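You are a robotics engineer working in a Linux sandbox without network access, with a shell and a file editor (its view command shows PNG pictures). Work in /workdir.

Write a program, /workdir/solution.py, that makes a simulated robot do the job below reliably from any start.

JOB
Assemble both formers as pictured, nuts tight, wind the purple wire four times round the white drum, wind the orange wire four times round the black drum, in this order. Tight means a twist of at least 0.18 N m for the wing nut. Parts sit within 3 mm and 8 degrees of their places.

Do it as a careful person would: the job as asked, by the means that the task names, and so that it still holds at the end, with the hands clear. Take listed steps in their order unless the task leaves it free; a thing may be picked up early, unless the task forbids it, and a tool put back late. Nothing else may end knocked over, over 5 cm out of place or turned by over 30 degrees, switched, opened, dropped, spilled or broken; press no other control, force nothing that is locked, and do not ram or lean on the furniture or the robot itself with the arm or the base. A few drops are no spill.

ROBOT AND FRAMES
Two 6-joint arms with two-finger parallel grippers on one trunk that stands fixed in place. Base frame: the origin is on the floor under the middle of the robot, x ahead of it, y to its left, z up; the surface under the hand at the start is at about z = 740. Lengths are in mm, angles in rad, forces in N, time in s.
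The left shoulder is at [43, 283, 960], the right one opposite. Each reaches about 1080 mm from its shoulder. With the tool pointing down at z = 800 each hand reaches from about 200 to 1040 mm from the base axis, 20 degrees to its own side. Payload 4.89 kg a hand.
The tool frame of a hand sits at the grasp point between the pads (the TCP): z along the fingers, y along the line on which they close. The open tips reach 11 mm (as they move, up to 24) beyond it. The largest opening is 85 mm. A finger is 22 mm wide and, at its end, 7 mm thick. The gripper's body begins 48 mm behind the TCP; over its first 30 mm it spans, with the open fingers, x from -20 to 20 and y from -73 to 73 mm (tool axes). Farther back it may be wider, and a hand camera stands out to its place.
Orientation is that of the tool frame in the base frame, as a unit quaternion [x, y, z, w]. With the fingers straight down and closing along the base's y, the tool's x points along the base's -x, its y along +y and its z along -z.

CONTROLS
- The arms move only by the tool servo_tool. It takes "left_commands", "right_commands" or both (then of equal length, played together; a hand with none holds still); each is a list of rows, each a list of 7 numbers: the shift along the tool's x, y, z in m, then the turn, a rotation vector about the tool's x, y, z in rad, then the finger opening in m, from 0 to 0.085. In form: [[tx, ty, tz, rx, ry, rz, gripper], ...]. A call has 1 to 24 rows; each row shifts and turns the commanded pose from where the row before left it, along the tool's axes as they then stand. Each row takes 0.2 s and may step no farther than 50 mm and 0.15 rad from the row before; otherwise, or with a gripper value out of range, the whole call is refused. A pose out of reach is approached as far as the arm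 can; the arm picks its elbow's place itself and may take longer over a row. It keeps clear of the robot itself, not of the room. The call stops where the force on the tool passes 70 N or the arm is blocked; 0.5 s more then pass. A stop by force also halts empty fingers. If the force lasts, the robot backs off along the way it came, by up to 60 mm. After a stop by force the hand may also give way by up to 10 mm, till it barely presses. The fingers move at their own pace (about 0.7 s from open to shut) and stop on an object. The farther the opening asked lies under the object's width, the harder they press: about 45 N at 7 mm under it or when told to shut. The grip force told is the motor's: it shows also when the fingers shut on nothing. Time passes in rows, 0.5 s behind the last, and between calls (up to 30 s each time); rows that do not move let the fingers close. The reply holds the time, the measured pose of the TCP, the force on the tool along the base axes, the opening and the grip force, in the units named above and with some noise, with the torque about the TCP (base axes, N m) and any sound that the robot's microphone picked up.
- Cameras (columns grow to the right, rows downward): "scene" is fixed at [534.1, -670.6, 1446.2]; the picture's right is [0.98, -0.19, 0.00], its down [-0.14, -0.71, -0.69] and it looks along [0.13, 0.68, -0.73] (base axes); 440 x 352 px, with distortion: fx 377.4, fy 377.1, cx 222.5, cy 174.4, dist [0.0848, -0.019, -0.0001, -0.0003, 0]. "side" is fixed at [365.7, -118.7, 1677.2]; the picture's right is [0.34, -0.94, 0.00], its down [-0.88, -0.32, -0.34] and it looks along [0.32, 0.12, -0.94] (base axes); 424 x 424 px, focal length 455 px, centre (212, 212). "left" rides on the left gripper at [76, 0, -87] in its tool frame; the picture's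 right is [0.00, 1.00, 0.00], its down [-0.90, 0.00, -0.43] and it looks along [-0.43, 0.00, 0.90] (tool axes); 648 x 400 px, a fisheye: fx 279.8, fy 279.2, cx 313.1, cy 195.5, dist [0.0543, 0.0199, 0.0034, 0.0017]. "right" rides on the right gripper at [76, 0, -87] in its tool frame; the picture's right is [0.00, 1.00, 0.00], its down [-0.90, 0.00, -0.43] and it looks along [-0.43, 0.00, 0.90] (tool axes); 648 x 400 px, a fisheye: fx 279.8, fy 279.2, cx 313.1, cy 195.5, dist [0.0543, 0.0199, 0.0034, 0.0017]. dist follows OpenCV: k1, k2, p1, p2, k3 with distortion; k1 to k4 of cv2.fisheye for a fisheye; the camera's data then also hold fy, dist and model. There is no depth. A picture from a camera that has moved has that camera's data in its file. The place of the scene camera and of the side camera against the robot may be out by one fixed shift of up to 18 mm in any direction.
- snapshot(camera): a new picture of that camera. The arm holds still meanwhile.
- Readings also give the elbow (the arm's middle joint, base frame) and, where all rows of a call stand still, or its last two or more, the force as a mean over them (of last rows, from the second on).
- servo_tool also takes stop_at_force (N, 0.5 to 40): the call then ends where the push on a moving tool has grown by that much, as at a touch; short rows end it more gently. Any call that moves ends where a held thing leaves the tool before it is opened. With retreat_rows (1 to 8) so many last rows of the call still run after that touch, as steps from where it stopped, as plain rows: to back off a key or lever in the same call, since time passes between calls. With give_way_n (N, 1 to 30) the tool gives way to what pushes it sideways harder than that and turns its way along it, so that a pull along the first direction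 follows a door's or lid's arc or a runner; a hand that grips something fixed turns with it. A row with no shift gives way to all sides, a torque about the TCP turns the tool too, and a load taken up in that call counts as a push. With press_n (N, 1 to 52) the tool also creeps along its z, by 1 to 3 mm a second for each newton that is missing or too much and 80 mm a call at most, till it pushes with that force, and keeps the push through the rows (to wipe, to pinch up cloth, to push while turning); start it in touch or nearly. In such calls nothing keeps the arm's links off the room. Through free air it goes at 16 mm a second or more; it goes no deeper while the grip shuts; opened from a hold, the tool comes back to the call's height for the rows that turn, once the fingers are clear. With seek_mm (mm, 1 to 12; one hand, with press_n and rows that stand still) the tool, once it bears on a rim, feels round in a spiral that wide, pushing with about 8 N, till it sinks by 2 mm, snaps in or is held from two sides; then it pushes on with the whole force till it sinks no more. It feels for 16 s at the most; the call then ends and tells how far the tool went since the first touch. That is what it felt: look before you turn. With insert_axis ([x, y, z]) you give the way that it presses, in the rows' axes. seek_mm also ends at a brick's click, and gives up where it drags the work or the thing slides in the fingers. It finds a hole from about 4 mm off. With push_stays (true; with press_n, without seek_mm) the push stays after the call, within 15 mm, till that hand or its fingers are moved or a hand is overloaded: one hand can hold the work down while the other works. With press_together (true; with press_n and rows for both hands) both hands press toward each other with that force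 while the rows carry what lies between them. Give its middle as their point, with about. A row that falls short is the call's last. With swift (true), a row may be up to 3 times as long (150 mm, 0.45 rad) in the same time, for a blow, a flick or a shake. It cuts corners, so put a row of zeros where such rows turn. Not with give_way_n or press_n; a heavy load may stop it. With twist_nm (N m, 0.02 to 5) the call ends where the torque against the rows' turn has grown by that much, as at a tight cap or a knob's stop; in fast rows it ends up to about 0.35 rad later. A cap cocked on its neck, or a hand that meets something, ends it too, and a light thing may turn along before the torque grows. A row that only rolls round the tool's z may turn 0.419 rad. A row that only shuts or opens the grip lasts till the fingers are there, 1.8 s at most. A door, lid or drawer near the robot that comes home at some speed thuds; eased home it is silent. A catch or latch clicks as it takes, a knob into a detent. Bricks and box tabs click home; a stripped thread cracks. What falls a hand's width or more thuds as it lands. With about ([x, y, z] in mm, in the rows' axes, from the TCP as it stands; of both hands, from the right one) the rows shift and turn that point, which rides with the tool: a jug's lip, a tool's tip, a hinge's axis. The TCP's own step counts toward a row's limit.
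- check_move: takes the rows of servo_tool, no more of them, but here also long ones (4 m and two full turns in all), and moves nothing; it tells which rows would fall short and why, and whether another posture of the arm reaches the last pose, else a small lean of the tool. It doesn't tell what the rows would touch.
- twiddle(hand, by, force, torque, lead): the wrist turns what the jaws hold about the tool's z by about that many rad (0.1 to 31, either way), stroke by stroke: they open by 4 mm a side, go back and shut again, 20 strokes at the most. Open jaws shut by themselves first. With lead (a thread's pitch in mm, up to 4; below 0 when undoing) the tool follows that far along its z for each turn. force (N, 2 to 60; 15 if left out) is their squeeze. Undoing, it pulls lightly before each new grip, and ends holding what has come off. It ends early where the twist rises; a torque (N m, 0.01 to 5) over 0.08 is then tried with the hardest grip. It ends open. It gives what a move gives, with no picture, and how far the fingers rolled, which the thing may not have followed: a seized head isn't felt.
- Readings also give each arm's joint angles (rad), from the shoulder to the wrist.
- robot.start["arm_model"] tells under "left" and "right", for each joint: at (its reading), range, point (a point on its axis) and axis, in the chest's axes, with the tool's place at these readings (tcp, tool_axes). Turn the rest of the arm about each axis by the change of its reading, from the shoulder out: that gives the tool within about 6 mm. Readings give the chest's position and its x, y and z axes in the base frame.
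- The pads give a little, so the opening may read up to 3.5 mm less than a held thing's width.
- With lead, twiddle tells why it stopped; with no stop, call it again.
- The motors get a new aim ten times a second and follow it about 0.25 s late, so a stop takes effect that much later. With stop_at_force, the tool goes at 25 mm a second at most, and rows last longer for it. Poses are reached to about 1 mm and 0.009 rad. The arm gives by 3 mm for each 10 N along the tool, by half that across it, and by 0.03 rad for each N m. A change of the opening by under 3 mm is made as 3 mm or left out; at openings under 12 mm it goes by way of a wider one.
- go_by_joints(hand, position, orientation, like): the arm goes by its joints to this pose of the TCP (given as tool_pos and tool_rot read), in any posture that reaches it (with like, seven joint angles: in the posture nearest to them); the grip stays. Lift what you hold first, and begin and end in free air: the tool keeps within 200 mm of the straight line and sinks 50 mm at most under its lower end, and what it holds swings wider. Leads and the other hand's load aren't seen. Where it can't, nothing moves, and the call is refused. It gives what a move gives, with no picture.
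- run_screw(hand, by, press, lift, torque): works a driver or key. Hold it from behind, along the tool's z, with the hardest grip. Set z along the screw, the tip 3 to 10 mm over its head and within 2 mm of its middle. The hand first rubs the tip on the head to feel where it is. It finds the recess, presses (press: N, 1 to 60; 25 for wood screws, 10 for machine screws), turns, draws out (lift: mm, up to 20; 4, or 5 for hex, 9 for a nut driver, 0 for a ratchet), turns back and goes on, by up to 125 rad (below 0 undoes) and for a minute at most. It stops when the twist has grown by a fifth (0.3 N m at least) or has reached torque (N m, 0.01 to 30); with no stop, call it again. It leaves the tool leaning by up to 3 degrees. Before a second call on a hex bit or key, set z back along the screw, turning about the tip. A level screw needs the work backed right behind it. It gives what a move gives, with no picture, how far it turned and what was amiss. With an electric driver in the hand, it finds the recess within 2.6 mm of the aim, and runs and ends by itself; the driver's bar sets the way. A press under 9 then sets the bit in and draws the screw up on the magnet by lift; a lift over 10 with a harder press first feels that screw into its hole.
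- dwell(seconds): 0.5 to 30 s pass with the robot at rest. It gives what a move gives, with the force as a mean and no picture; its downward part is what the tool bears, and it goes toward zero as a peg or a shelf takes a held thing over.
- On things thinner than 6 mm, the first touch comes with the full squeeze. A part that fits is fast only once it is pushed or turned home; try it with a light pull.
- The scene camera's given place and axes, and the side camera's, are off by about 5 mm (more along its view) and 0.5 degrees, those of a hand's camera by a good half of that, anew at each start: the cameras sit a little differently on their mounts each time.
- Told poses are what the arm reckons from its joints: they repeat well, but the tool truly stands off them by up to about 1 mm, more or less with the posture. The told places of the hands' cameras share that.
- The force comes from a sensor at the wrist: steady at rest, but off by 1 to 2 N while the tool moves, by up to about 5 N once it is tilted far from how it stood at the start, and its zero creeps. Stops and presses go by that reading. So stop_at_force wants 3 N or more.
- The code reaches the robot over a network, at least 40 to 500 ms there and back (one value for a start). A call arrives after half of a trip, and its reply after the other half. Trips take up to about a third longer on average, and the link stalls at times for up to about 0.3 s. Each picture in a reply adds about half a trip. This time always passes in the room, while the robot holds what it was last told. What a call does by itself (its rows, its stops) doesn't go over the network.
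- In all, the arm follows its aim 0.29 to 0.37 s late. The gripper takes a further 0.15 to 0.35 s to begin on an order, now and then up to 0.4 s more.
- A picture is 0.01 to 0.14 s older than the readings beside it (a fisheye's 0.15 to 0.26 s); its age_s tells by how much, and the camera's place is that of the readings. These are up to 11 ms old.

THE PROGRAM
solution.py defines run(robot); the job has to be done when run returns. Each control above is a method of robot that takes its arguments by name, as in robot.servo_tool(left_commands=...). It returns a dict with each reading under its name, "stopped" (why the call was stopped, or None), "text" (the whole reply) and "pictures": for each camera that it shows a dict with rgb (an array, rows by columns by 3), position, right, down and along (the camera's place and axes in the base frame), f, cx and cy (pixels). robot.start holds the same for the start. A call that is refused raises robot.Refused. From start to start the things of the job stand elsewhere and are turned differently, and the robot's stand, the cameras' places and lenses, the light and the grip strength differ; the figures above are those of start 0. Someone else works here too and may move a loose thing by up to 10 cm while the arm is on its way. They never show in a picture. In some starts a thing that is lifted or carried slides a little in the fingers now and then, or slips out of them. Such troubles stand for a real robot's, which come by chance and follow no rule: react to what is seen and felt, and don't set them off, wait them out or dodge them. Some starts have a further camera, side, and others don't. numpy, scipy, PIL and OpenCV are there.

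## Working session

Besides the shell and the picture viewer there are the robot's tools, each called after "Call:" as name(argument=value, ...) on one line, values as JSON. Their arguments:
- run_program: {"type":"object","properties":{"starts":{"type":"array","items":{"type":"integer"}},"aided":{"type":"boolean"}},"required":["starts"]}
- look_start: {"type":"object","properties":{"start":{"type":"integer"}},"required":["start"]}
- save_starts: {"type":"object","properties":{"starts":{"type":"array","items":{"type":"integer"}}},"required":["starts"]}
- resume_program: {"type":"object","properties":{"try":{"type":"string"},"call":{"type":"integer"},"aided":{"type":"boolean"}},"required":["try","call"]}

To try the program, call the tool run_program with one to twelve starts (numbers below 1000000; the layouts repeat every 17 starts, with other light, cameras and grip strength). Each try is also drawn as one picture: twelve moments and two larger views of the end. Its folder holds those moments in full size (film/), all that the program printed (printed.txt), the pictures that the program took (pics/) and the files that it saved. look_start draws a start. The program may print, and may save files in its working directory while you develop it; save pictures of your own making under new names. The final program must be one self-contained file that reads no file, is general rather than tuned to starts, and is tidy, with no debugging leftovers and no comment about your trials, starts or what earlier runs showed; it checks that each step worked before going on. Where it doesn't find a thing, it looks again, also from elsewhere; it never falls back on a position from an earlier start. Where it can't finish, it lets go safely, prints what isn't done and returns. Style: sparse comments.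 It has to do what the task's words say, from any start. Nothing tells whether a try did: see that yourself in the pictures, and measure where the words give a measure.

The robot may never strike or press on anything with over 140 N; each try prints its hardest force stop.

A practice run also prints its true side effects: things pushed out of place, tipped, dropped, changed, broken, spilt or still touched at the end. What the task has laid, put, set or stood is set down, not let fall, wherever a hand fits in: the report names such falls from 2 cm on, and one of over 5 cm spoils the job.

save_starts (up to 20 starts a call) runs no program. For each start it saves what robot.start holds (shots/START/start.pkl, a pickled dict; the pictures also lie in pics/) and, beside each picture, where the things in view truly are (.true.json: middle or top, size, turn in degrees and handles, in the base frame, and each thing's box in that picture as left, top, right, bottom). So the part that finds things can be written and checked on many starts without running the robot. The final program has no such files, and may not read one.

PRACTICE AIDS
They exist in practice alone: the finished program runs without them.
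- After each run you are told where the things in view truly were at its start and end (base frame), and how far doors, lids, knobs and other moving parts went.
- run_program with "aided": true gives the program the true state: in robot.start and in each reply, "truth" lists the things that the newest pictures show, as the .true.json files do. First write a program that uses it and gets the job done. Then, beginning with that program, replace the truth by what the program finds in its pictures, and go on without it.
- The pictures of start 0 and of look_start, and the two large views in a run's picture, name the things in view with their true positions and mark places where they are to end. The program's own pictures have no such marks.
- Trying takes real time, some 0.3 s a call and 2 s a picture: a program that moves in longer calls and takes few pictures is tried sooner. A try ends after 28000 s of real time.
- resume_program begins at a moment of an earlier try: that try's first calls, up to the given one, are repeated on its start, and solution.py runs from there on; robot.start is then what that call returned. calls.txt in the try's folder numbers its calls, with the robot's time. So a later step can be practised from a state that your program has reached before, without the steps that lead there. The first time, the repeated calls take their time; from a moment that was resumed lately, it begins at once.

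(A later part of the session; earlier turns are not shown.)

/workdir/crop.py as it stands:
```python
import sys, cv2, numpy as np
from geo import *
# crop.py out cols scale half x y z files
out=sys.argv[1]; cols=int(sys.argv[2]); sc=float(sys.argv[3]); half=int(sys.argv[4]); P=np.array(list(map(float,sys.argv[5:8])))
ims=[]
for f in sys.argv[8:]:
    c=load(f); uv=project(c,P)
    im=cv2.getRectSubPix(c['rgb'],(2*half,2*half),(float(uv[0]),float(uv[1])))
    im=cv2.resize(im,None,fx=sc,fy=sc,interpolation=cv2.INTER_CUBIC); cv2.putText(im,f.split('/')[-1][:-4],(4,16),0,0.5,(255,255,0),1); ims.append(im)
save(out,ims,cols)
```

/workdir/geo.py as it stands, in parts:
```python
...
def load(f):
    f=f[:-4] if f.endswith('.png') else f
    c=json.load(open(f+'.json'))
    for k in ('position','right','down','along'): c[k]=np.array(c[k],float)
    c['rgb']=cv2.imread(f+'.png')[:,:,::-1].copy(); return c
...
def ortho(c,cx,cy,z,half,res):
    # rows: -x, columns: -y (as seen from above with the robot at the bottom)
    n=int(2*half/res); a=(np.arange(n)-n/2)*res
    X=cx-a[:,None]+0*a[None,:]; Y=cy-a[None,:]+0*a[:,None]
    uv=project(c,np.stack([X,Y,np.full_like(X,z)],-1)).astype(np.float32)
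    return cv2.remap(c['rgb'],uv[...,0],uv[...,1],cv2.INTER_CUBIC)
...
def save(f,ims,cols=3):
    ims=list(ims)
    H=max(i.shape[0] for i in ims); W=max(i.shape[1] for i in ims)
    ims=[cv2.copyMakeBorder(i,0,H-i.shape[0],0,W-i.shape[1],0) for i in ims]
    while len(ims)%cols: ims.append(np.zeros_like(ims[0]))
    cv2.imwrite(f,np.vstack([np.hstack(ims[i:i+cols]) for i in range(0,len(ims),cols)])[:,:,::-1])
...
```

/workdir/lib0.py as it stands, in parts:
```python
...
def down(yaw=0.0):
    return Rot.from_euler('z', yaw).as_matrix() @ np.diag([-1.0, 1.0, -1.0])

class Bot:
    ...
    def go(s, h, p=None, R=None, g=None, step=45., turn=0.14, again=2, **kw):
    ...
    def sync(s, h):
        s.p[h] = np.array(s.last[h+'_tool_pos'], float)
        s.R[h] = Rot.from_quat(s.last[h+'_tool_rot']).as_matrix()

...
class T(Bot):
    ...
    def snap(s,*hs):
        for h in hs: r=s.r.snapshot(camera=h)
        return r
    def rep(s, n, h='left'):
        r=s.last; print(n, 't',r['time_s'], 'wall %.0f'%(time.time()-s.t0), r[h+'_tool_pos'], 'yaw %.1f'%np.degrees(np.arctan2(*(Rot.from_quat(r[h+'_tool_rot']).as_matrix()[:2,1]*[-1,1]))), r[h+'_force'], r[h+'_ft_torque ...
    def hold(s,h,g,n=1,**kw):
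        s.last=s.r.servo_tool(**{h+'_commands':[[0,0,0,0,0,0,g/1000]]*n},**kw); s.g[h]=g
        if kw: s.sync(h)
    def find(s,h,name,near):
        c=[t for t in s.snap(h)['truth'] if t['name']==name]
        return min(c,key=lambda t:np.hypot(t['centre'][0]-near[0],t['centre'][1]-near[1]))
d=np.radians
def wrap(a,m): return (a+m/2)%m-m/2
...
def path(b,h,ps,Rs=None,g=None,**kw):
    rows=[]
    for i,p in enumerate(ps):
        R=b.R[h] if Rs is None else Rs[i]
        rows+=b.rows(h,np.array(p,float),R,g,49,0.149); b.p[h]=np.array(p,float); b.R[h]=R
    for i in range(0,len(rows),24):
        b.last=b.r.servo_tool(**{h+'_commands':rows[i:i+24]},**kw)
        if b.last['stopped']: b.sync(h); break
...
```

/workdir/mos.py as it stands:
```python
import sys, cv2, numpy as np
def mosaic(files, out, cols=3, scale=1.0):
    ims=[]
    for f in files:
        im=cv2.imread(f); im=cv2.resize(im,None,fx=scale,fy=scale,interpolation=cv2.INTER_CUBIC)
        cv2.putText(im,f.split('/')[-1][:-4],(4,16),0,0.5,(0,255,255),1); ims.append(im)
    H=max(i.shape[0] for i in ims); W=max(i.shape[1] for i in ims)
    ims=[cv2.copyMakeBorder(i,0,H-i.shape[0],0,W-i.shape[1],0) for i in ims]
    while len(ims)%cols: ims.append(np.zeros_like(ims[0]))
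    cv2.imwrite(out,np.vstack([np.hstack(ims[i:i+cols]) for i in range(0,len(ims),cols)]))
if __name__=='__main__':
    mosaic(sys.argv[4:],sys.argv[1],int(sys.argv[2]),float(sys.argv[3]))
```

View /workdir/v/a.png

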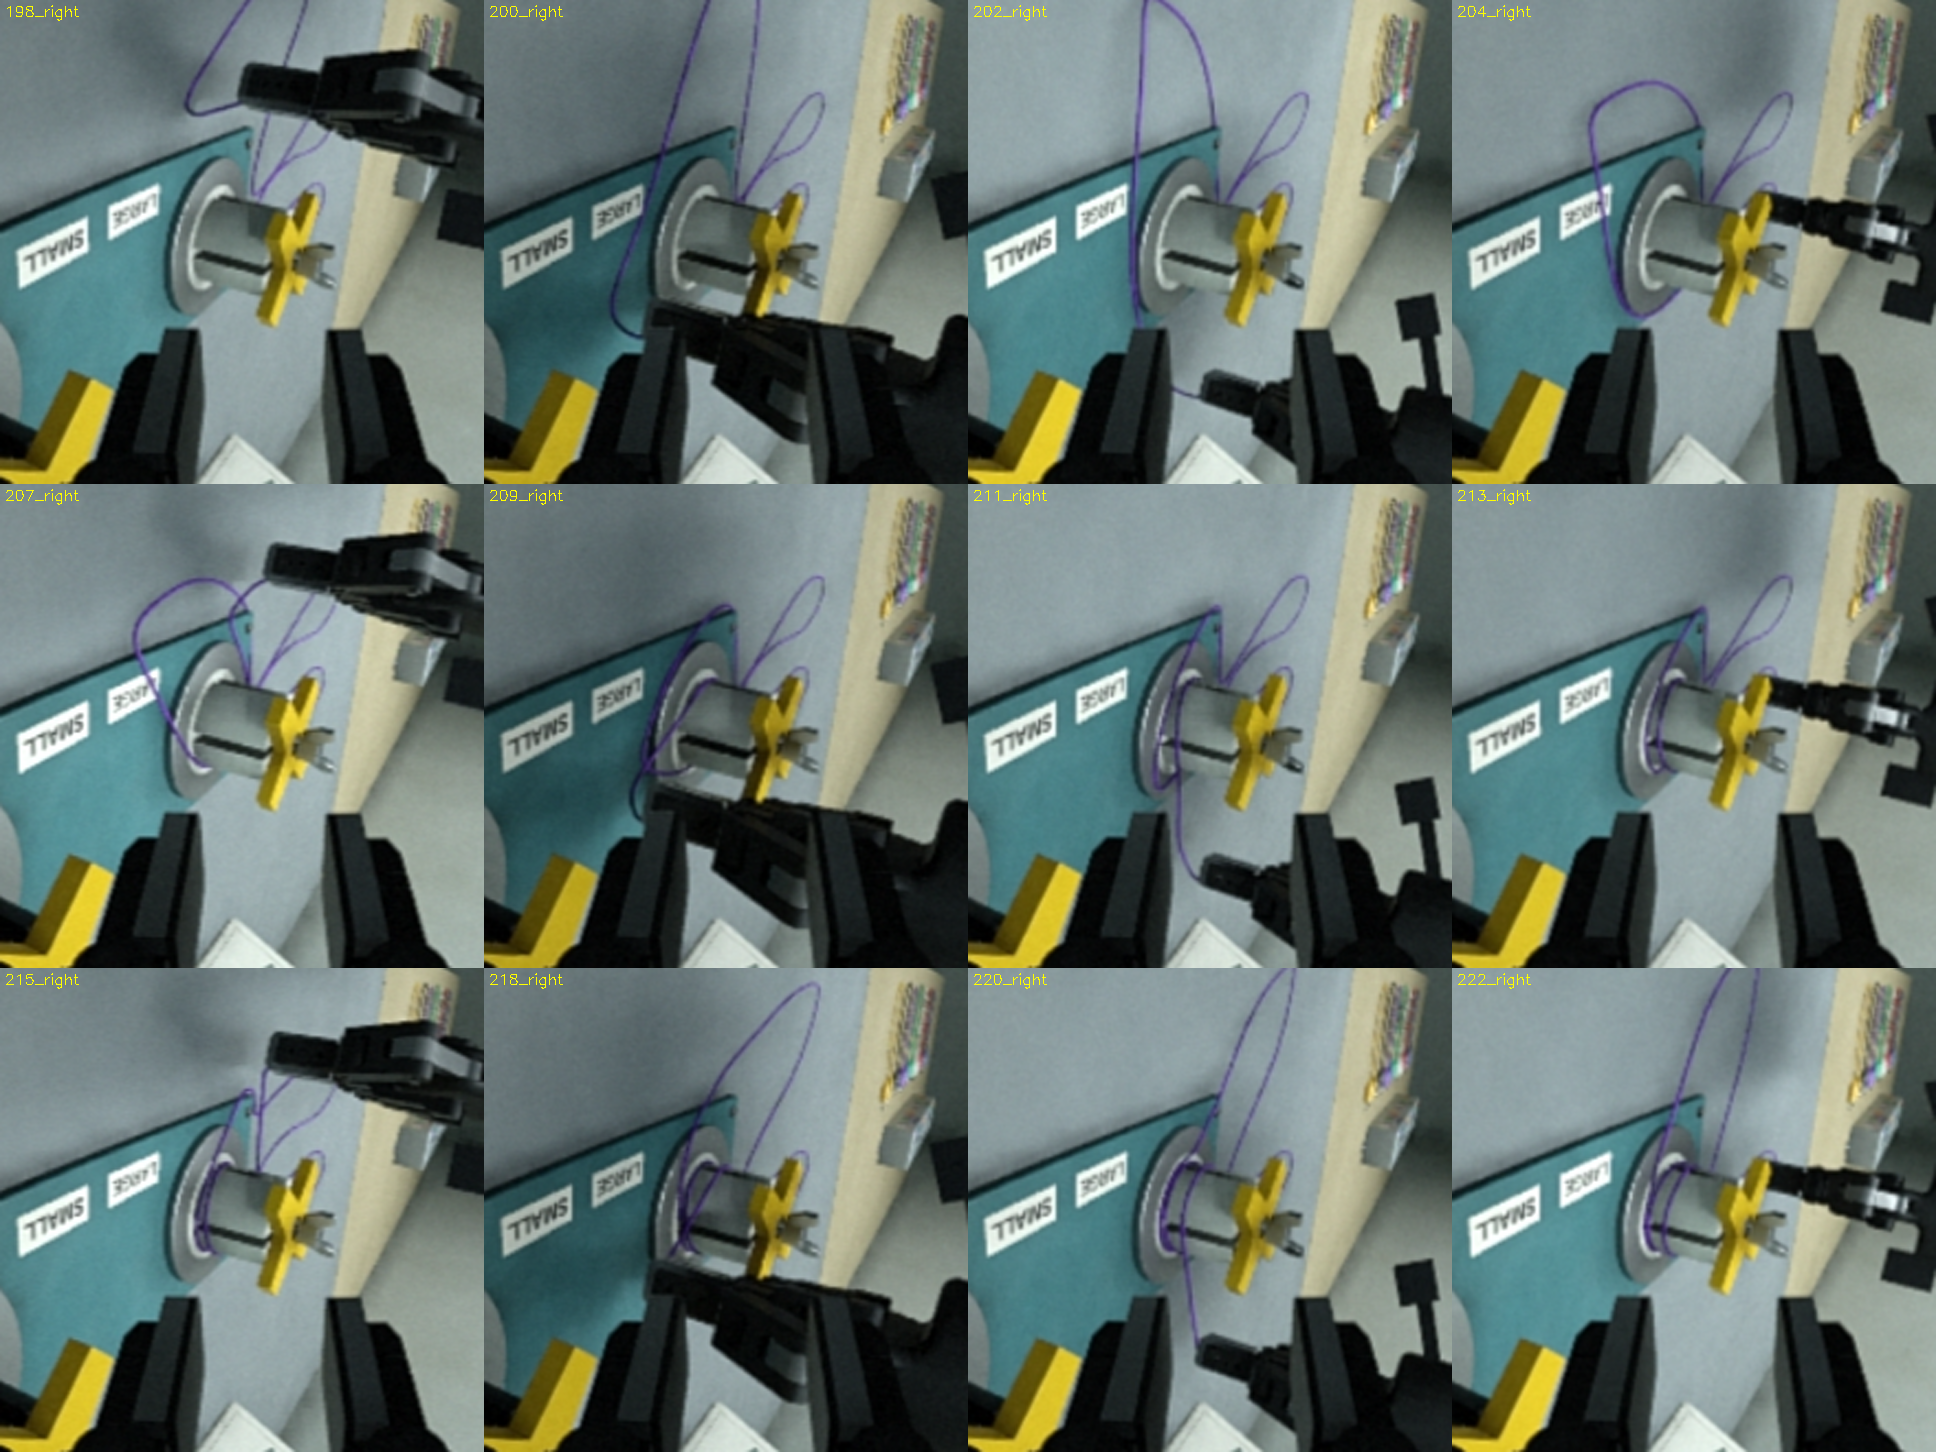

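View /workdir/v/b.png

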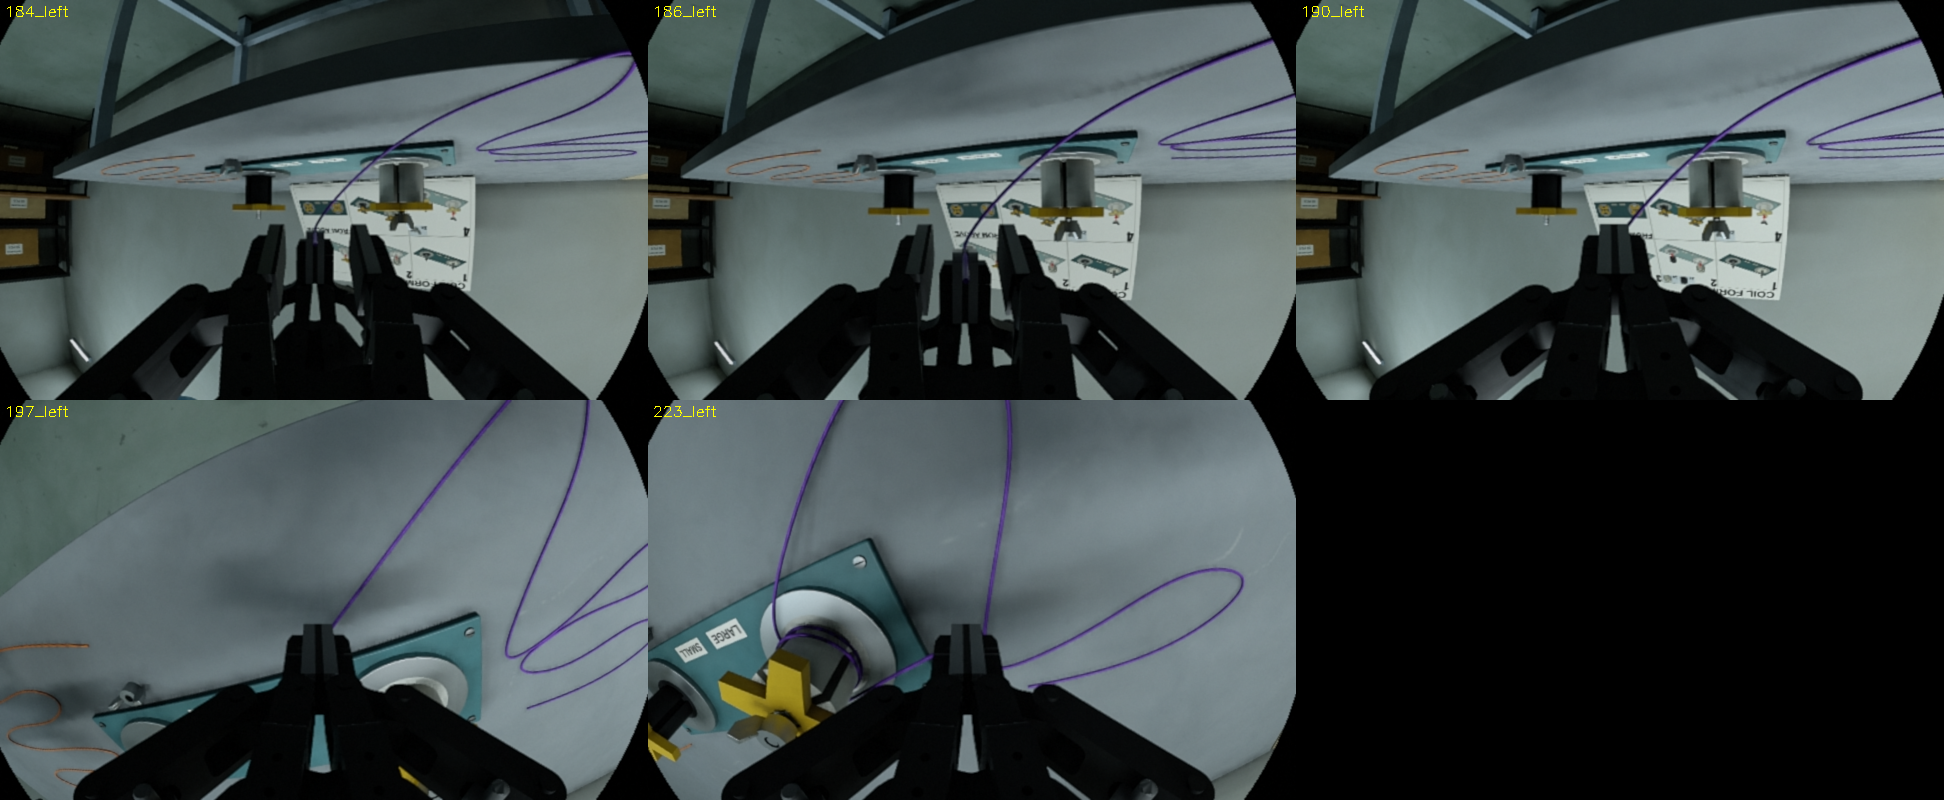

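```bash
cd /workdir; cat lib0.py > solution.py; cat >> solution.py <<'EOF'
def run(robot):
    b = T(robot); h='left'; o='right'; b.g[h]=0
    L=np.array([703.3,34.6]); ZF=754
    r=100; z=780+24
    for k in range(23,35):
        a=np.pi+np.pi/4*(k-1+np.arange(1,5)/4)
        path(b,h,[[L[0]+r*np.cos(t),L[1]+r*np.sin(t),z] for t in a]); b.rep('c %.2f'%(k/8))
        if k%2==0: b.snap(o)
        if b.last['stopped'] or np.linalg.norm(b.last['left_force'][:2])>35: break
    b.snap(h,o)
    b.hold(h,30); b.snap(o); b.go(h,[*b.p[h][:2],900],down(0)); b.go(h,[760,35,900],g=85); b.snap(h,'right')
EOF
```

```text
(no output)
```

Call:
resume_program(try="018_start0", call=188, aided=true)

```text
start 0: the program ran to its end; ended at 305 s after 26 calls; force stops 0; side effects: none; picture: runs/019_start0/film.png
truly, at the start (base frame, mm): white drum middle [861.0, -91.0, 762.0], turned 79.0 degrees; keeper star middle [843.0, 103.0, 744.0], turned -88.0 degrees; black drum middle [856.0, 19.0, 762.0], turned -75.0 degrees; keeper star middle [838.0, -199.0, 744.0], turned 164.0 degrees; wing nut middle [629.0, -172.0, 750.0], turned 90.0 degrees; wing nut middle [558.0, -55.0, 750.0], turned 122.0 degrees; purple wire middle [659.0, 235.0, 741.0]; orange wire middle [662.0, -383.0, 741.0]
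truly, at the end (base frame, mm): white drum middle [703.0, 35.0, 777.0], turned 95.0 degrees; keeper star middle [703.0, 35.0, 804.0], turned -87.0 degrees; black drum middle [703.0, -186.0, 777.0], turned -90.0 degrees; keeper star middle [703.0, -185.0, 804.0], turned 180.0 degrees; wing nut middle [629.0, -172.0, 750.0], turned 90.0 degrees; wing nut middle [703.0, 35.0, 822.0], turned -148.0 degrees; purple wire middle [713.0, 97.0, 754.0]; orange wire middle [662.0, -383.0, 741.0]; former leaflet middle [1032.0, -75.0, 873.0], turned -90.0 degrees
c 2.88 t 277.5 wall 6 [634.9, 106.2, 804.0] yaw -20.0 [5.4, -1.7, -0.3] [-0.23, -0.04, 0.02] 0.0 44.0  []
c 3.00 t 279.2 wall 12 [606.5, 37.4, 803.8] yaw -19.9 [7.0, 3.0, -0.3] [-0.04, -0.1, 0.04] 0.0 43.7  []
c 3.12 t 281.2 wall 21 [634.2, -31.2, 802.2] yaw -19.7 [2.9, 7.7, -0.5] [0.13, -0.1, 0.12] 0.0 44.7  []
c 3.25 t 282.9 wall 26 [702.7, -59.9, 800.5] yaw -19.7 [-2.8, 8.9, -1.1] [0.11, 0.14, 0.11] 0.0 43.8  []
c 3.38 t 284.9 wall 36 [772.4, -33.4, 800.5] yaw -20.0 [-5.4, 3.4, -0.9] [-0.1, -0.03, 0.02] 0.0 44.2  []
c 3.50 t 286.5 wall 43 [801.5, 34.7, 802.1] yaw -20.2 [-7.9, -1.4, -0.4] [-0.12, 0.14, 0.0] 0.0 44.2  []
c 3.62 t 288.4 wall 51 [773.2, 104.6, 803.4] yaw -20.0 [-3.3, -5.8, -0.5] [-0.13, 0.11, -0.02] 0.0 44.5  []
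c 3.75 t 290.1 wall 58 [704.5, 134.0, 804.6] yaw -20.0 [1.1, -4.7, -0.4] [-0.22, -0.04, -0.01] 0.0 43.9  []
c 3.88 t 292.1 wall 68 [635.2, 105.7, 805.1] yaw -20.0 [5.9, -2.8, -0.7] [-0.11, -0.03, 0.01] 0.0 44.0  []
c 4.00 t 294.0 wall 76 [606.4, 37.5, 803.9] yaw -19.9 [6.9, 2.7, -0.6] [-0.04, -0.02, 0.02] 0.0 43.6  []
c 4.12 t 295.9 wall 86 [634.6, -30.8, 802.2] yaw -19.7 [2.7, 8.0, -1.0] [0.13, -0.15, 0.1] 0.0 44.2  []
c 4.25 t 297.6 wall 94 [702.8, -59.8, 800.9] yaw -19.7 [-4.4, 9.4, -0.4] [0.18, 0.0, 0.1] 0.0 44.2  []
```

```bash
cd /workdir; P=runs/019_start0/pics; python crop.py v/a.png 5 3 65 703 35 770 $(ls $P/*right.png);  python mos.py v/b.png 2 1.5 $P/*left.png
```

```text
(no output)
```

View /workdir/v/a.png

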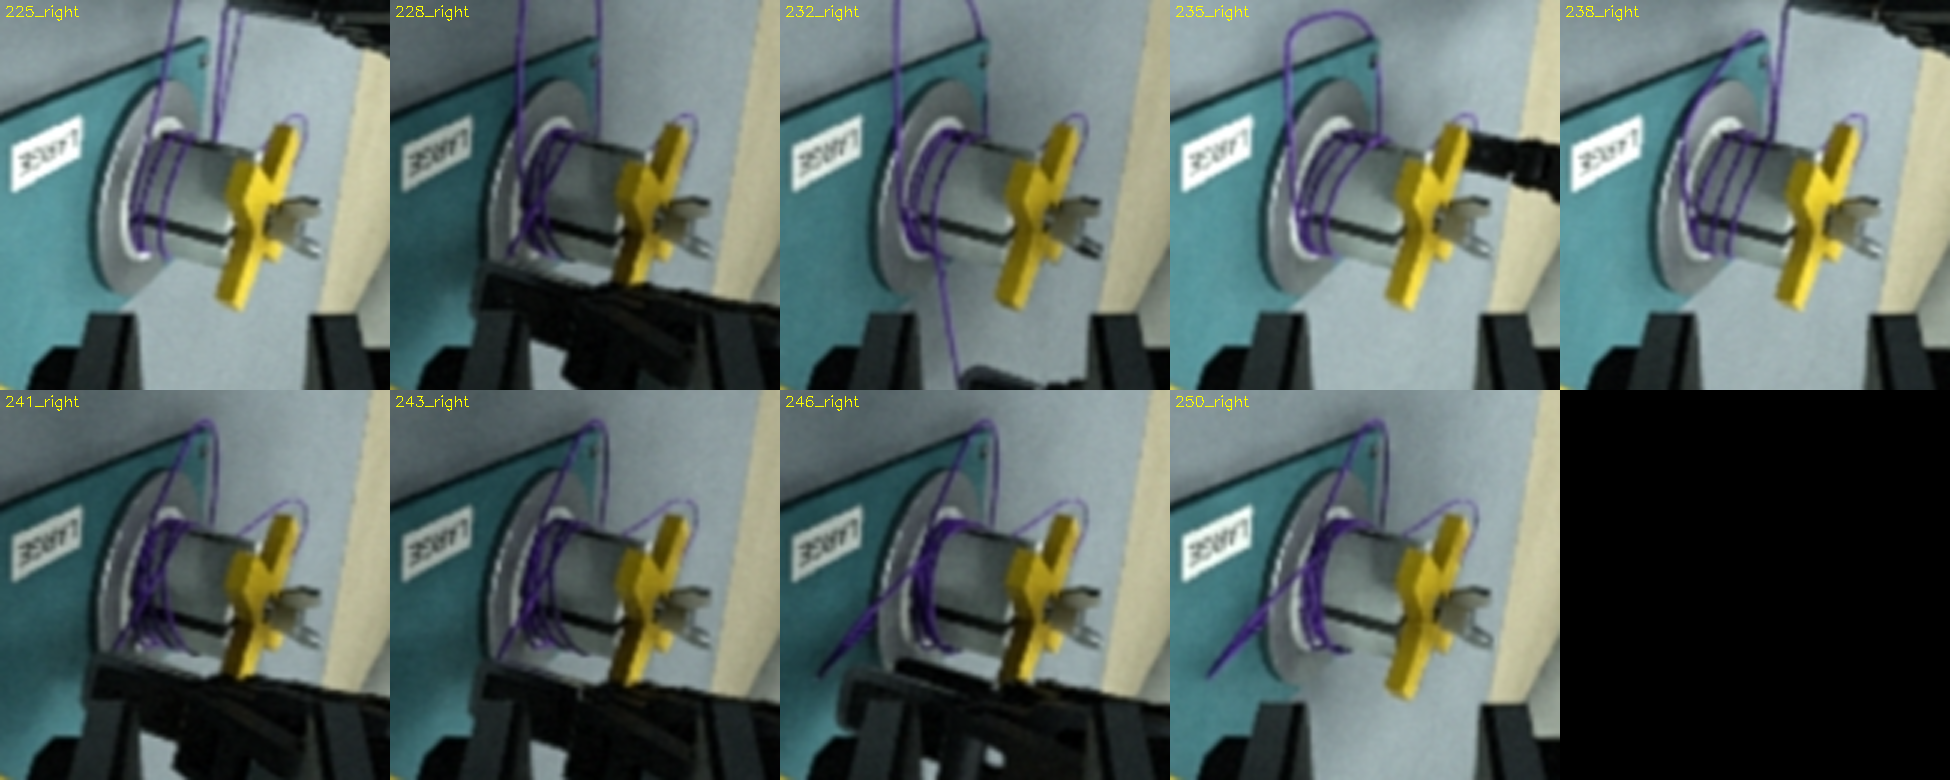

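View /workdir/v/b.png

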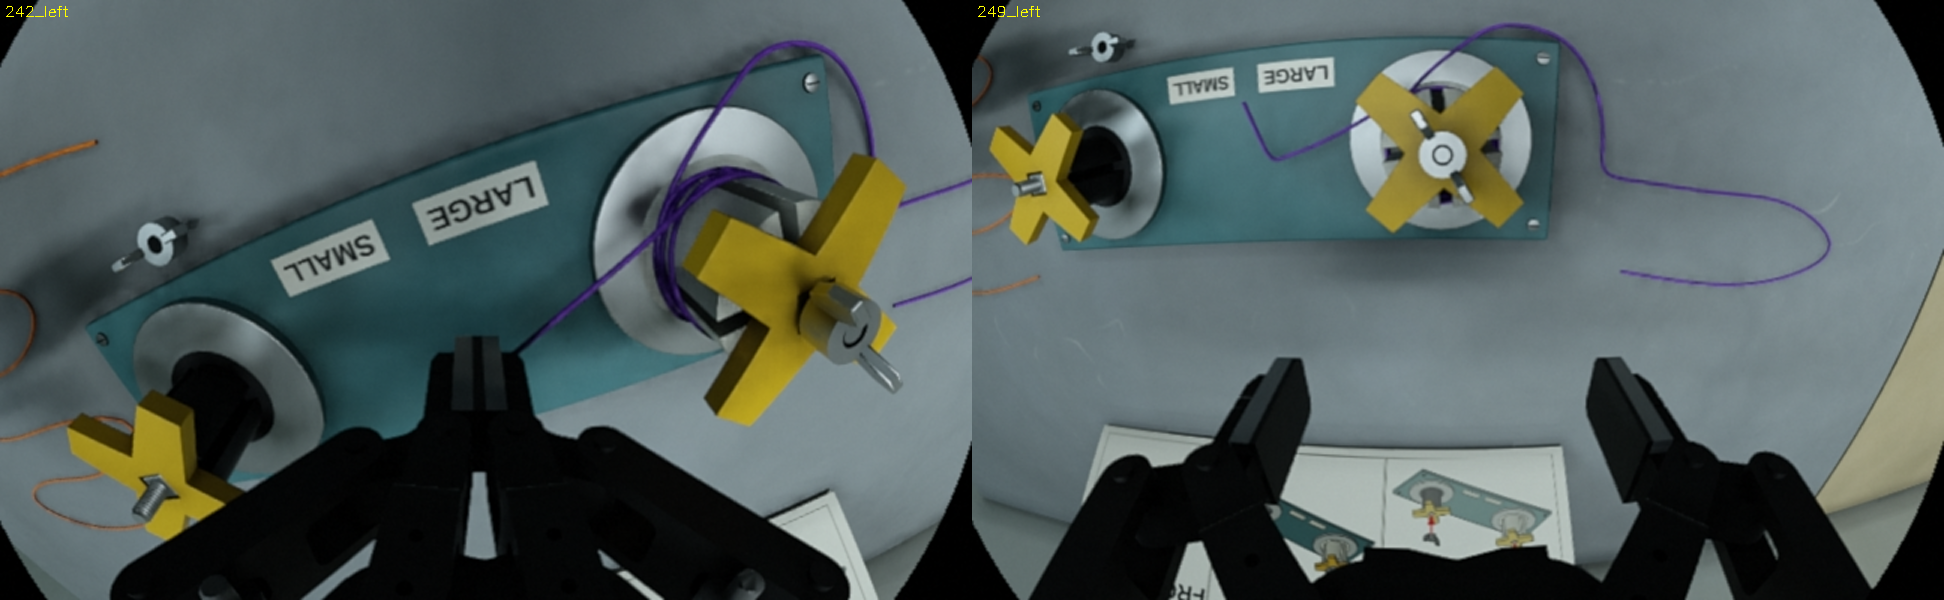

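```bash
cd /workdir; python - <<'EOF'
import json,glob,numpy as np,pickle
for s in range(17):
    T={}
    for f in sorted(glob.glob(f'shots/{s}/pics/*.true.json')):
        j=json.load(open(f)); j=j if isinstance(j,list) else j.get('things',j)
        for t in j: T[(t['name'],tuple(t['centre']))]=t
    st=pickle.load(open(f'shots/{s}/start.pkl','rb'))
    print('==',s,list(st['pictures']),st['left_tool_pos'],st['right_tool_pos'],st['chest position'] if 'chest position' in st else '')
    o=[]
    for (n,c),t in sorted(T.items()):
        if 'wire' in n: o.append(f"{n[:3]} {[[int(v) for v in q[:2]] for q in t['corners']]}")
        elif 'leaf' in n: o.append(f"leaf {c}")
        else: o.append(f"{n.split()[0][:3] if 'drum' in n else n.split()[1]} ({c[0]:.0f},{c[1]:.0f},{t['foot_top_z'][0]:.0f}) y{t['yaw']:.0f} L{np.hypot(c[0]-60,c[1]-420):.0f} R{np.hypot(c[0]-60,c[1]+420):.0f}")
    print('  ',' | '.join(o))
EOF
```

```text
== 0 ['scene', 'right', 'left', 'side'] [576.1, 222.0, 1099.8] [638.8, -266.7, 1110.1] [0.1, 0.0, 960.1]
   bla (856,19,740) y-75 L891 R909 | star (838,-199,740) y164 L994 R809 | star (843,103,740) y-88 L845 R942 | ora [[784, -295], [577, -185], [564, -479], [761, -493]] | pur [[783, 155], [770, 340], [566, 346], [573, 35]] | whi (861,-91,740) y79 L950 R866 | nut (558,-55,740) y122 L688 R617 | nut (629,-172,740) y90 L821 R621
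== 1 ['scene', 'right', 'left', 'side'] [543.0, 140.1, 1044.9] [578.0, -342.8, 1098.4] [-0.1, -0.1, 959.9]
   bla (621,-19,740) y11 L712 R690 | star (803,98,740) y-85 L810 R906 | star (860,-348,740) y39 L1109 R803 | ora [[784, -295], [577, -185], [564, -479], [761, -493]] | pur [[783, 155], [770, 340], [566, 346], [573, 35]] | whi (789,-123,740) y102 L909 R787 | nut (584,-129,740) y-90 L759 R599 | nut (779,10,740) y140 L828 R838
== 2 ['scene', 'right', 'left', 'side'] [640.0, 288.5, 1116.3] [546.5, -126.7, 1077.5] [-0.0, -0.1, 960.2]
   bla (952,337,740) y32 L896 R1170 | star (903,125,740) y157 L893 R1004 | star (959,-231,740) y80 L1110 R919 | ora [[884, -196], [677, -85], [664, -379], [861, -394]] | pur [[883, 255], [870, 440], [666, 446], [673, 135]] | whi (690,75,740) y57 L718 R801 | nut (651,-62,740) y25 L763 R691 | nut (722,-61,740) y60 L818 R753
== 3 ['scene', 'right', 'left', 'side'] [568.6, 281.8, 1066.9] [565.7, -213.9, 1036.1] [0.1, 0.0, 960.0]
   bla (871,81,740) y52 L879 R953 | star (832,-202,740) y89 L991 R802 | star (844,180,740) y87 L820 R987 | ora [[784, -245], [577, -135], [564, -429], [761, -443]] | pur [[783, 205], [770, 390], [566, 396], [573, 85]] | whi (857,-82,740) y81 L942 R866 | nut (594,-23,740) y60 L694 R665 | nut (791,-53,740) y90 L871 R818
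== 4 ['scene', 'right', 'left', 'side'] [625.5, 187.1, 1072.7] [659.5, -365.4, 1018.6] [0.0, 0.0, 960.1]
   bla (904,-6,740) y-91 L945 R940 | star (932,-249,740) y174 L1099 R889 | star (932,183,740) y-177 L904 R1060 | ora [[884, -296], [677, -185], [664, -479], [861, -494]] | pur [[883, 155], [870, 340], [666, 346], [673, 35]] | whi (891,-148,740) y-178 L1007 R874 | nut (665,-51,740) y-25 L767 R709 | nut (727,31,740) y117 L772 R805
== 5 ['scene', 'right', 'left', 'side'] [625.0, 180.7, 1086.1] [614.9, -350.8, 1089.7] [-0.0, -0.0, 959.9]
   bla (619,-215,740) y128 L846 R595 | star (840,165,740) y-162 L821 R975 | star (860,-281,740) y-33 L1064 R812 | ora [[784, -295], [577, -185], [564, -479], [761, -493]] | pur [[783, 155], [770, 340], [566, 346], [573, 35]] | whi (801,-135,740) y-22 L926 R794 | nut (611,-112,740) y29 L766 R631 | nut (789,1,740) y53 L841 R842
== 6 ['scene', 'right', 'left', 'side'] [533.3, 172.6, 1089.7] [683.9, -271.7, 1026.6] [0.0, 0.1, 959.9]
   bla (884,44,740) y-174 L906 R946 | star (924,-126,740) y-56 L1022 R913 | star (952,141,740) y23 L935 R1054 | ora [[884, -246], [677, -135], [664, -429], [861, -444]] | pur [[883, 205], [870, 390], [666, 396], [673, 85]] | whi (960,-16,740) y121 L1000 R987 | nut (705,-127,740) y18 L846 R708 | nut (731,-7,740) y-67 L795 R788
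== 7 ['scene', 'right', 'left', 'side'] [539.2, 154.0, 1039.6] [490.1, -271.9, 1106.5] [0.0, 0.1, 960.0]
   bla (839,-133,740) y-152 L955 R830 | star (870,-6,740) y-49 L915 R910 | star (891,-335,740) y172 L1123 R835 | ora [[834, -346], [627, -235], [614, -529], [811, -544]] | pur [[833, 105], [820, 290], [616, 296], [623, -15]] | whi (920,-221,740) y105 L1073 R883 | nut (644,-153,740) y150 L818 R642 | nut (677,-211,740) y-27 L883 R651
== 8 ['scene', 'right', 'left', 'side'] [558.6, 299.4, 1032.4] [652.7, -309.1, 1049.5] [0.0, 0.1, 960.1]
   bla (721,-74,740) y85 L825 R746 | star (949,233,740) y-8 L908 R1103 | star (988,-225,740) y19 L1130 R948 | ora [[884, -196], [677, -85], [664, -379], [861, -394]] | pur [[883, 255], [870, 440], [666, 446], [673, 135]] | whi (905,112,740) y-152 L899 R999 | nut (676,36,740) y-163 L726 R766 | nut (951,-55,740) y161 L1010 R963
== 9 ['scene', 'right', 'left', 'side'] [536.3, 162.3, 1045.4] [599.2, -285.8, 1085.2] [-0.1, -0.0, 959.8]
   bla (970,-35,740) y-126 L1017 R988 | star (913,-218,740) y125 L1065 R877 | star (918,92,740) y1 L919 R999 | ora [[884, -296], [677, -185], [664, -479], [861, -494]] | pur [[883, 155], [870, 340], [666, 346], [673, 35]] | whi (716,-177,740) y-89 L887 R700 | nut (642,-124,740) y-83 L797 R653 | nut (693,-35,740) y98 L780 R741
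== 10 ['scene', 'right', 'left', 'side'] [544.0, 133.9, 1063.6] [534.5, -357.1, 1076.7] [-0.0, -0.1, 959.9]
   bla (911,176,740) y10 L885 R1039 | star (805,-235,740) y-46 L992 R768 | star (832,-122,740) y108 L943 R828 | ora [[784, -295], [577, -185], [564, -479], [761, -493]] | pur [[783, 155], [770, 340], [566, 346], [573, 35]] | whi (877,-371,740) y25 L1137 R818 | nut (566,-31,740) y85 L678 R638 | nut (619,-51,740) y-113 L731 R670
== 11 ['scene', 'right', 'left', 'side'] [524.8, 197.4, 1054.0] [630.0, -292.6, 1053.9] [0.1, -0.1, 960.0]
   bla (798,-153,740) y-75 L934 R785 | star (810,131,740) y110 L804 R931 | star (859,-289,740) y130 L1068 R810 | ora [[784, -245], [577, -135], [564, -429], [761, -443]] | pur [[783, 205], [770, 390], [566, 396], [573, 85]] | whi (823,23,740) y-173 L860 R882 | nut (616,-23,740) y51 L711 R683 | nut (624,-111,740) y-132 L775 R643
== 12 ['scene', 'right', 'left', 'side'] [651.7, 212.9, 1067.1] [524.5, -197.6, 1032.6] [0.1, 0.2, 960.0]
   bla (883,75,740) y-163 L892 R960 | star (928,-227,740) y-46 L1083 R889 | star (937,215,740) y170 L901 R1083 | ora [[884, -296], [677, -185], [664, -479], [861, -494]] | pur [[883, 155], [870, 340], [666, 346], [673, 35]] | whi (943,-32,740) y-24 L992 R964 | nut (684,-100,740) y-70 L812 R701 | nut (700,-11,740) y-51 L772 R760
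== 13 ['scene', 'right', 'left', 'side'] [551.6, 257.6, 1060.3] [526.7, -192.5, 1023.1] [0.0, 0.1, 959.8]
   bla (817,144,740) y110 L806 R944 | star (821,-90,740) y-165 L916 R829 | star (844,283,740) y44 L796 R1053 | ora [[784, -145], [577, -35], [564, -329], [761, -343]] | pur [[783, 305], [770, 490], [566, 496], [573, 185]] | whi (834,26,740) y110 L869 R893 | nut (587,12,740) y110 L666 R681 | nut (625,173,740) y-131 L617 R819
== 14 ['scene', 'right', 'left', 'side'] [546.6, 123.9, 1057.9] [592.0, -356.2, 1115.9] [-0.2, 0.1, 959.7]
   bla (917,39,740) y-55 L938 R972 | star (946,128,740) y172 L933 R1042 | star (948,-317,740) y-126 L1154 R894 | ora [[884, -345], [677, -235], [664, -529], [861, -543]] | pur [[883, 105], [870, 290], [666, 296], [673, -15]] | whi (889,-174,740) y158 L1020 R865 | nut (681,-112,740) y-167 L818 R693 | nut (700,-182,740) y97 L879 R683
== 15 ['scene', 'right', 'left', 'side'] [546.7, 124.1, 1044.4] [604.9, -257.2, 1086.5] [0.0, -0.2, 960.0]
   bla (892,17,740) y-93 L924 R940 | star (892,162,740) y178 L871 R1015 | star (901,-254,740) y-79 L1078 R857 | ora [[834, -296], [627, -185], [614, -479], [811, -494]] | pur [[833, 155], [820, 340], [616, 346], [623, 35]] | whi (932,-151,740) y-14 L1042 R913 | nut (629,-132,740) y62 L793 R638 | nut (825,-122,740) y-83 L938 R821
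== 16 ['scene', 'right', 'left', 'side'] [643.9, 298.4, 1021.0] [690.1, -290.0, 1047.3] [0.2, 0.0, 959.9]
   bla (893,83,740) y-115 L899 R973 | star (914,232,740) y-113 L874 R1074 | star (915,-168,740) y47 L1038 R891 | ora [[834, -196], [627, -85], [614, -379], [811, -394]] | pur [[833, 255], [820, 440], [616, 446], [623, 135]] | whi (854,6,740) y11 L895 R901 | nut (601,19,740) y-52 L673 R697 | nut (637,75,740) y-25 L672 R760
```

```bash
cd /workdir; python - <<'EOF'
from geo import *
ims=[]
for s in range(17):
    a=ortho(load(f'shots/{s}/pics/000_left'),780,0,748,450,2.0); b=ortho(load(f'shots/{s}/pics/000_right'),780,0,748,450,2.0)
    im=a.copy(); im[:,225:]=b[:,225:]; im=im[75:375].copy(); cv2.putText(im,str(s),(4,20),0,0.7,(255,255,0),2); ims.append(im)
save('v/a.png',ims,4)
EOF
```

```text
(no output)
```

View /workdir/v/a.png

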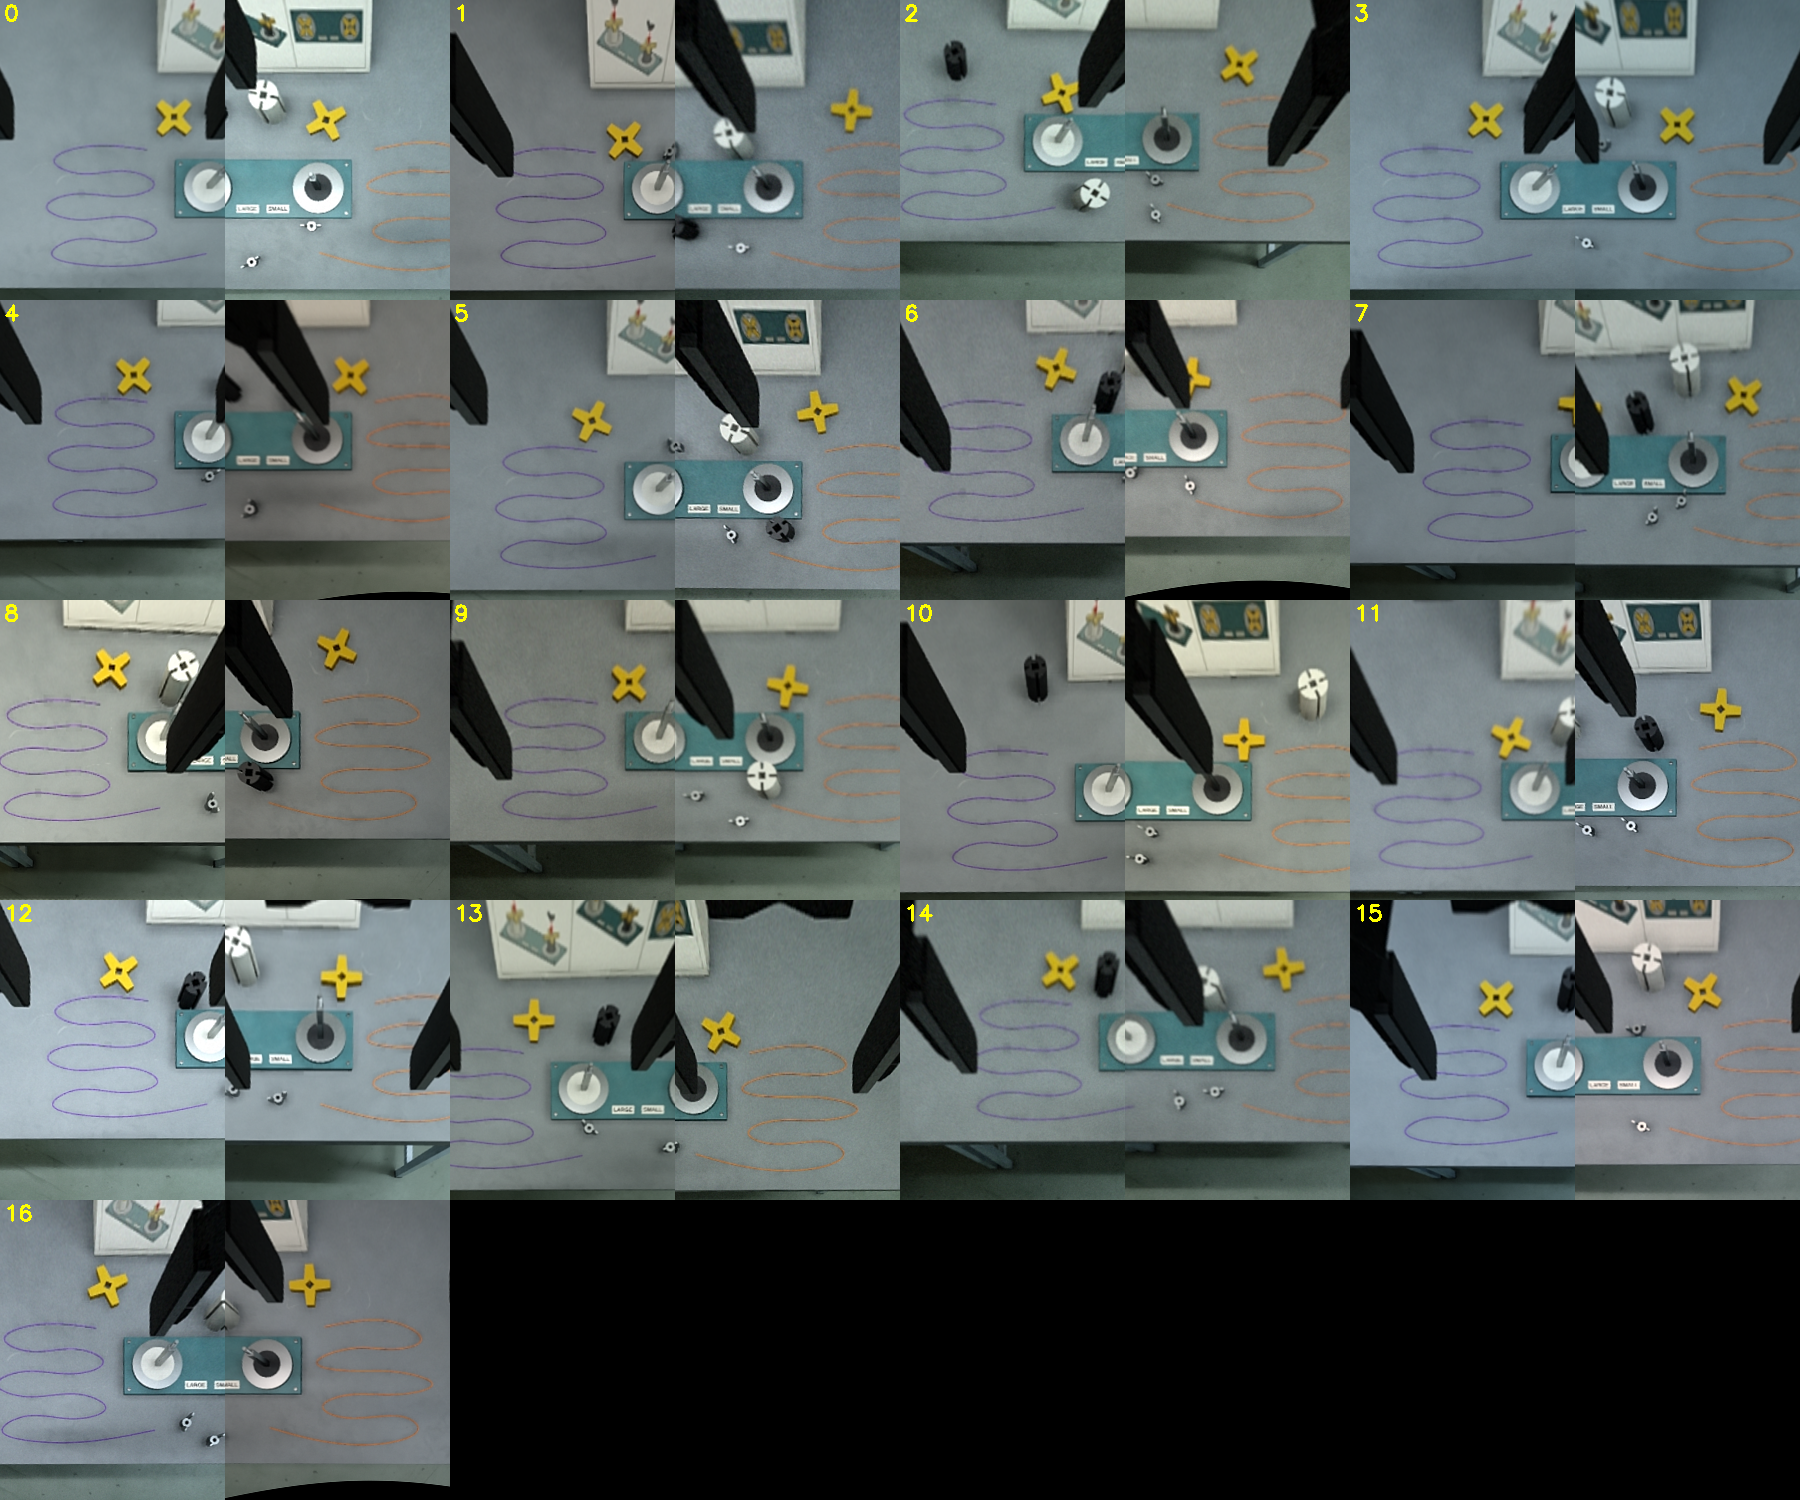

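```bash
cd /workdir; cat lib0.py > solution.py; cat >> solution.py <<'EOF'
def run(robot):
    b = T(robot); h='left'; b.g[h]=0
    b.rep('start'); print(b.R[h].round(3))
    def nut():
        t=b.find(h,'wing nut',[703,35]); return t['centre'],t['yaw'],t['foot_top_z'],t['tilt']
    print(nut())
    c=b.p[h][:2].copy(); y0=np.arctan2(-b.R[h][0,1],b.R[h][1,1])
    turned=0
    def turn(by,n,dz,**kw):
        rows=[[0,0,dz/n/1000,0,0,by/n,0]]*n+[[0]*7]*2
        b.last=robot.servo_tool(left_commands=rows,**kw)
        b.p[h]=b.p[h]-[0,0,dz]; b.R[h]=b.R[h]@Rot.from_rotvec([0,0,by]).as_matrix()
        if b.last['stopped']: b.sync(h)
    y0=wrap(y0-d(55),np.pi)+d(55)
    for k in range(16):
        b.hold(h,50)
        foot=max(808,815-1.25*turned/2/np.pi)
        b.go(h,[*c,foot+28.5],down(y0),turn=0.14); b.hold(h,0); b.rep('shut'); F0=np.array(b.last['left_force'])
        turn(np.pi,16,0.625+0.5,twist_nm=0.08); b.rep('turn %d'%k); turned+=np.pi
        F1=np.array(b.last['left_force'])
        if k%3==0 or b.last['stopped']: print(nut())
        if b.last['stopped']: break
        c+=0.04*(F0+F1)[:2]
    for k in range(14):
        turn(0.03,1,0); b.rep('fine')
        if abs(b.last['left_ft_torque'][2])>0.5: break
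    print(nut())
    b.hold(h,50); b.rep('open'); print(nut())
EOF
```

```text
(no output)
```

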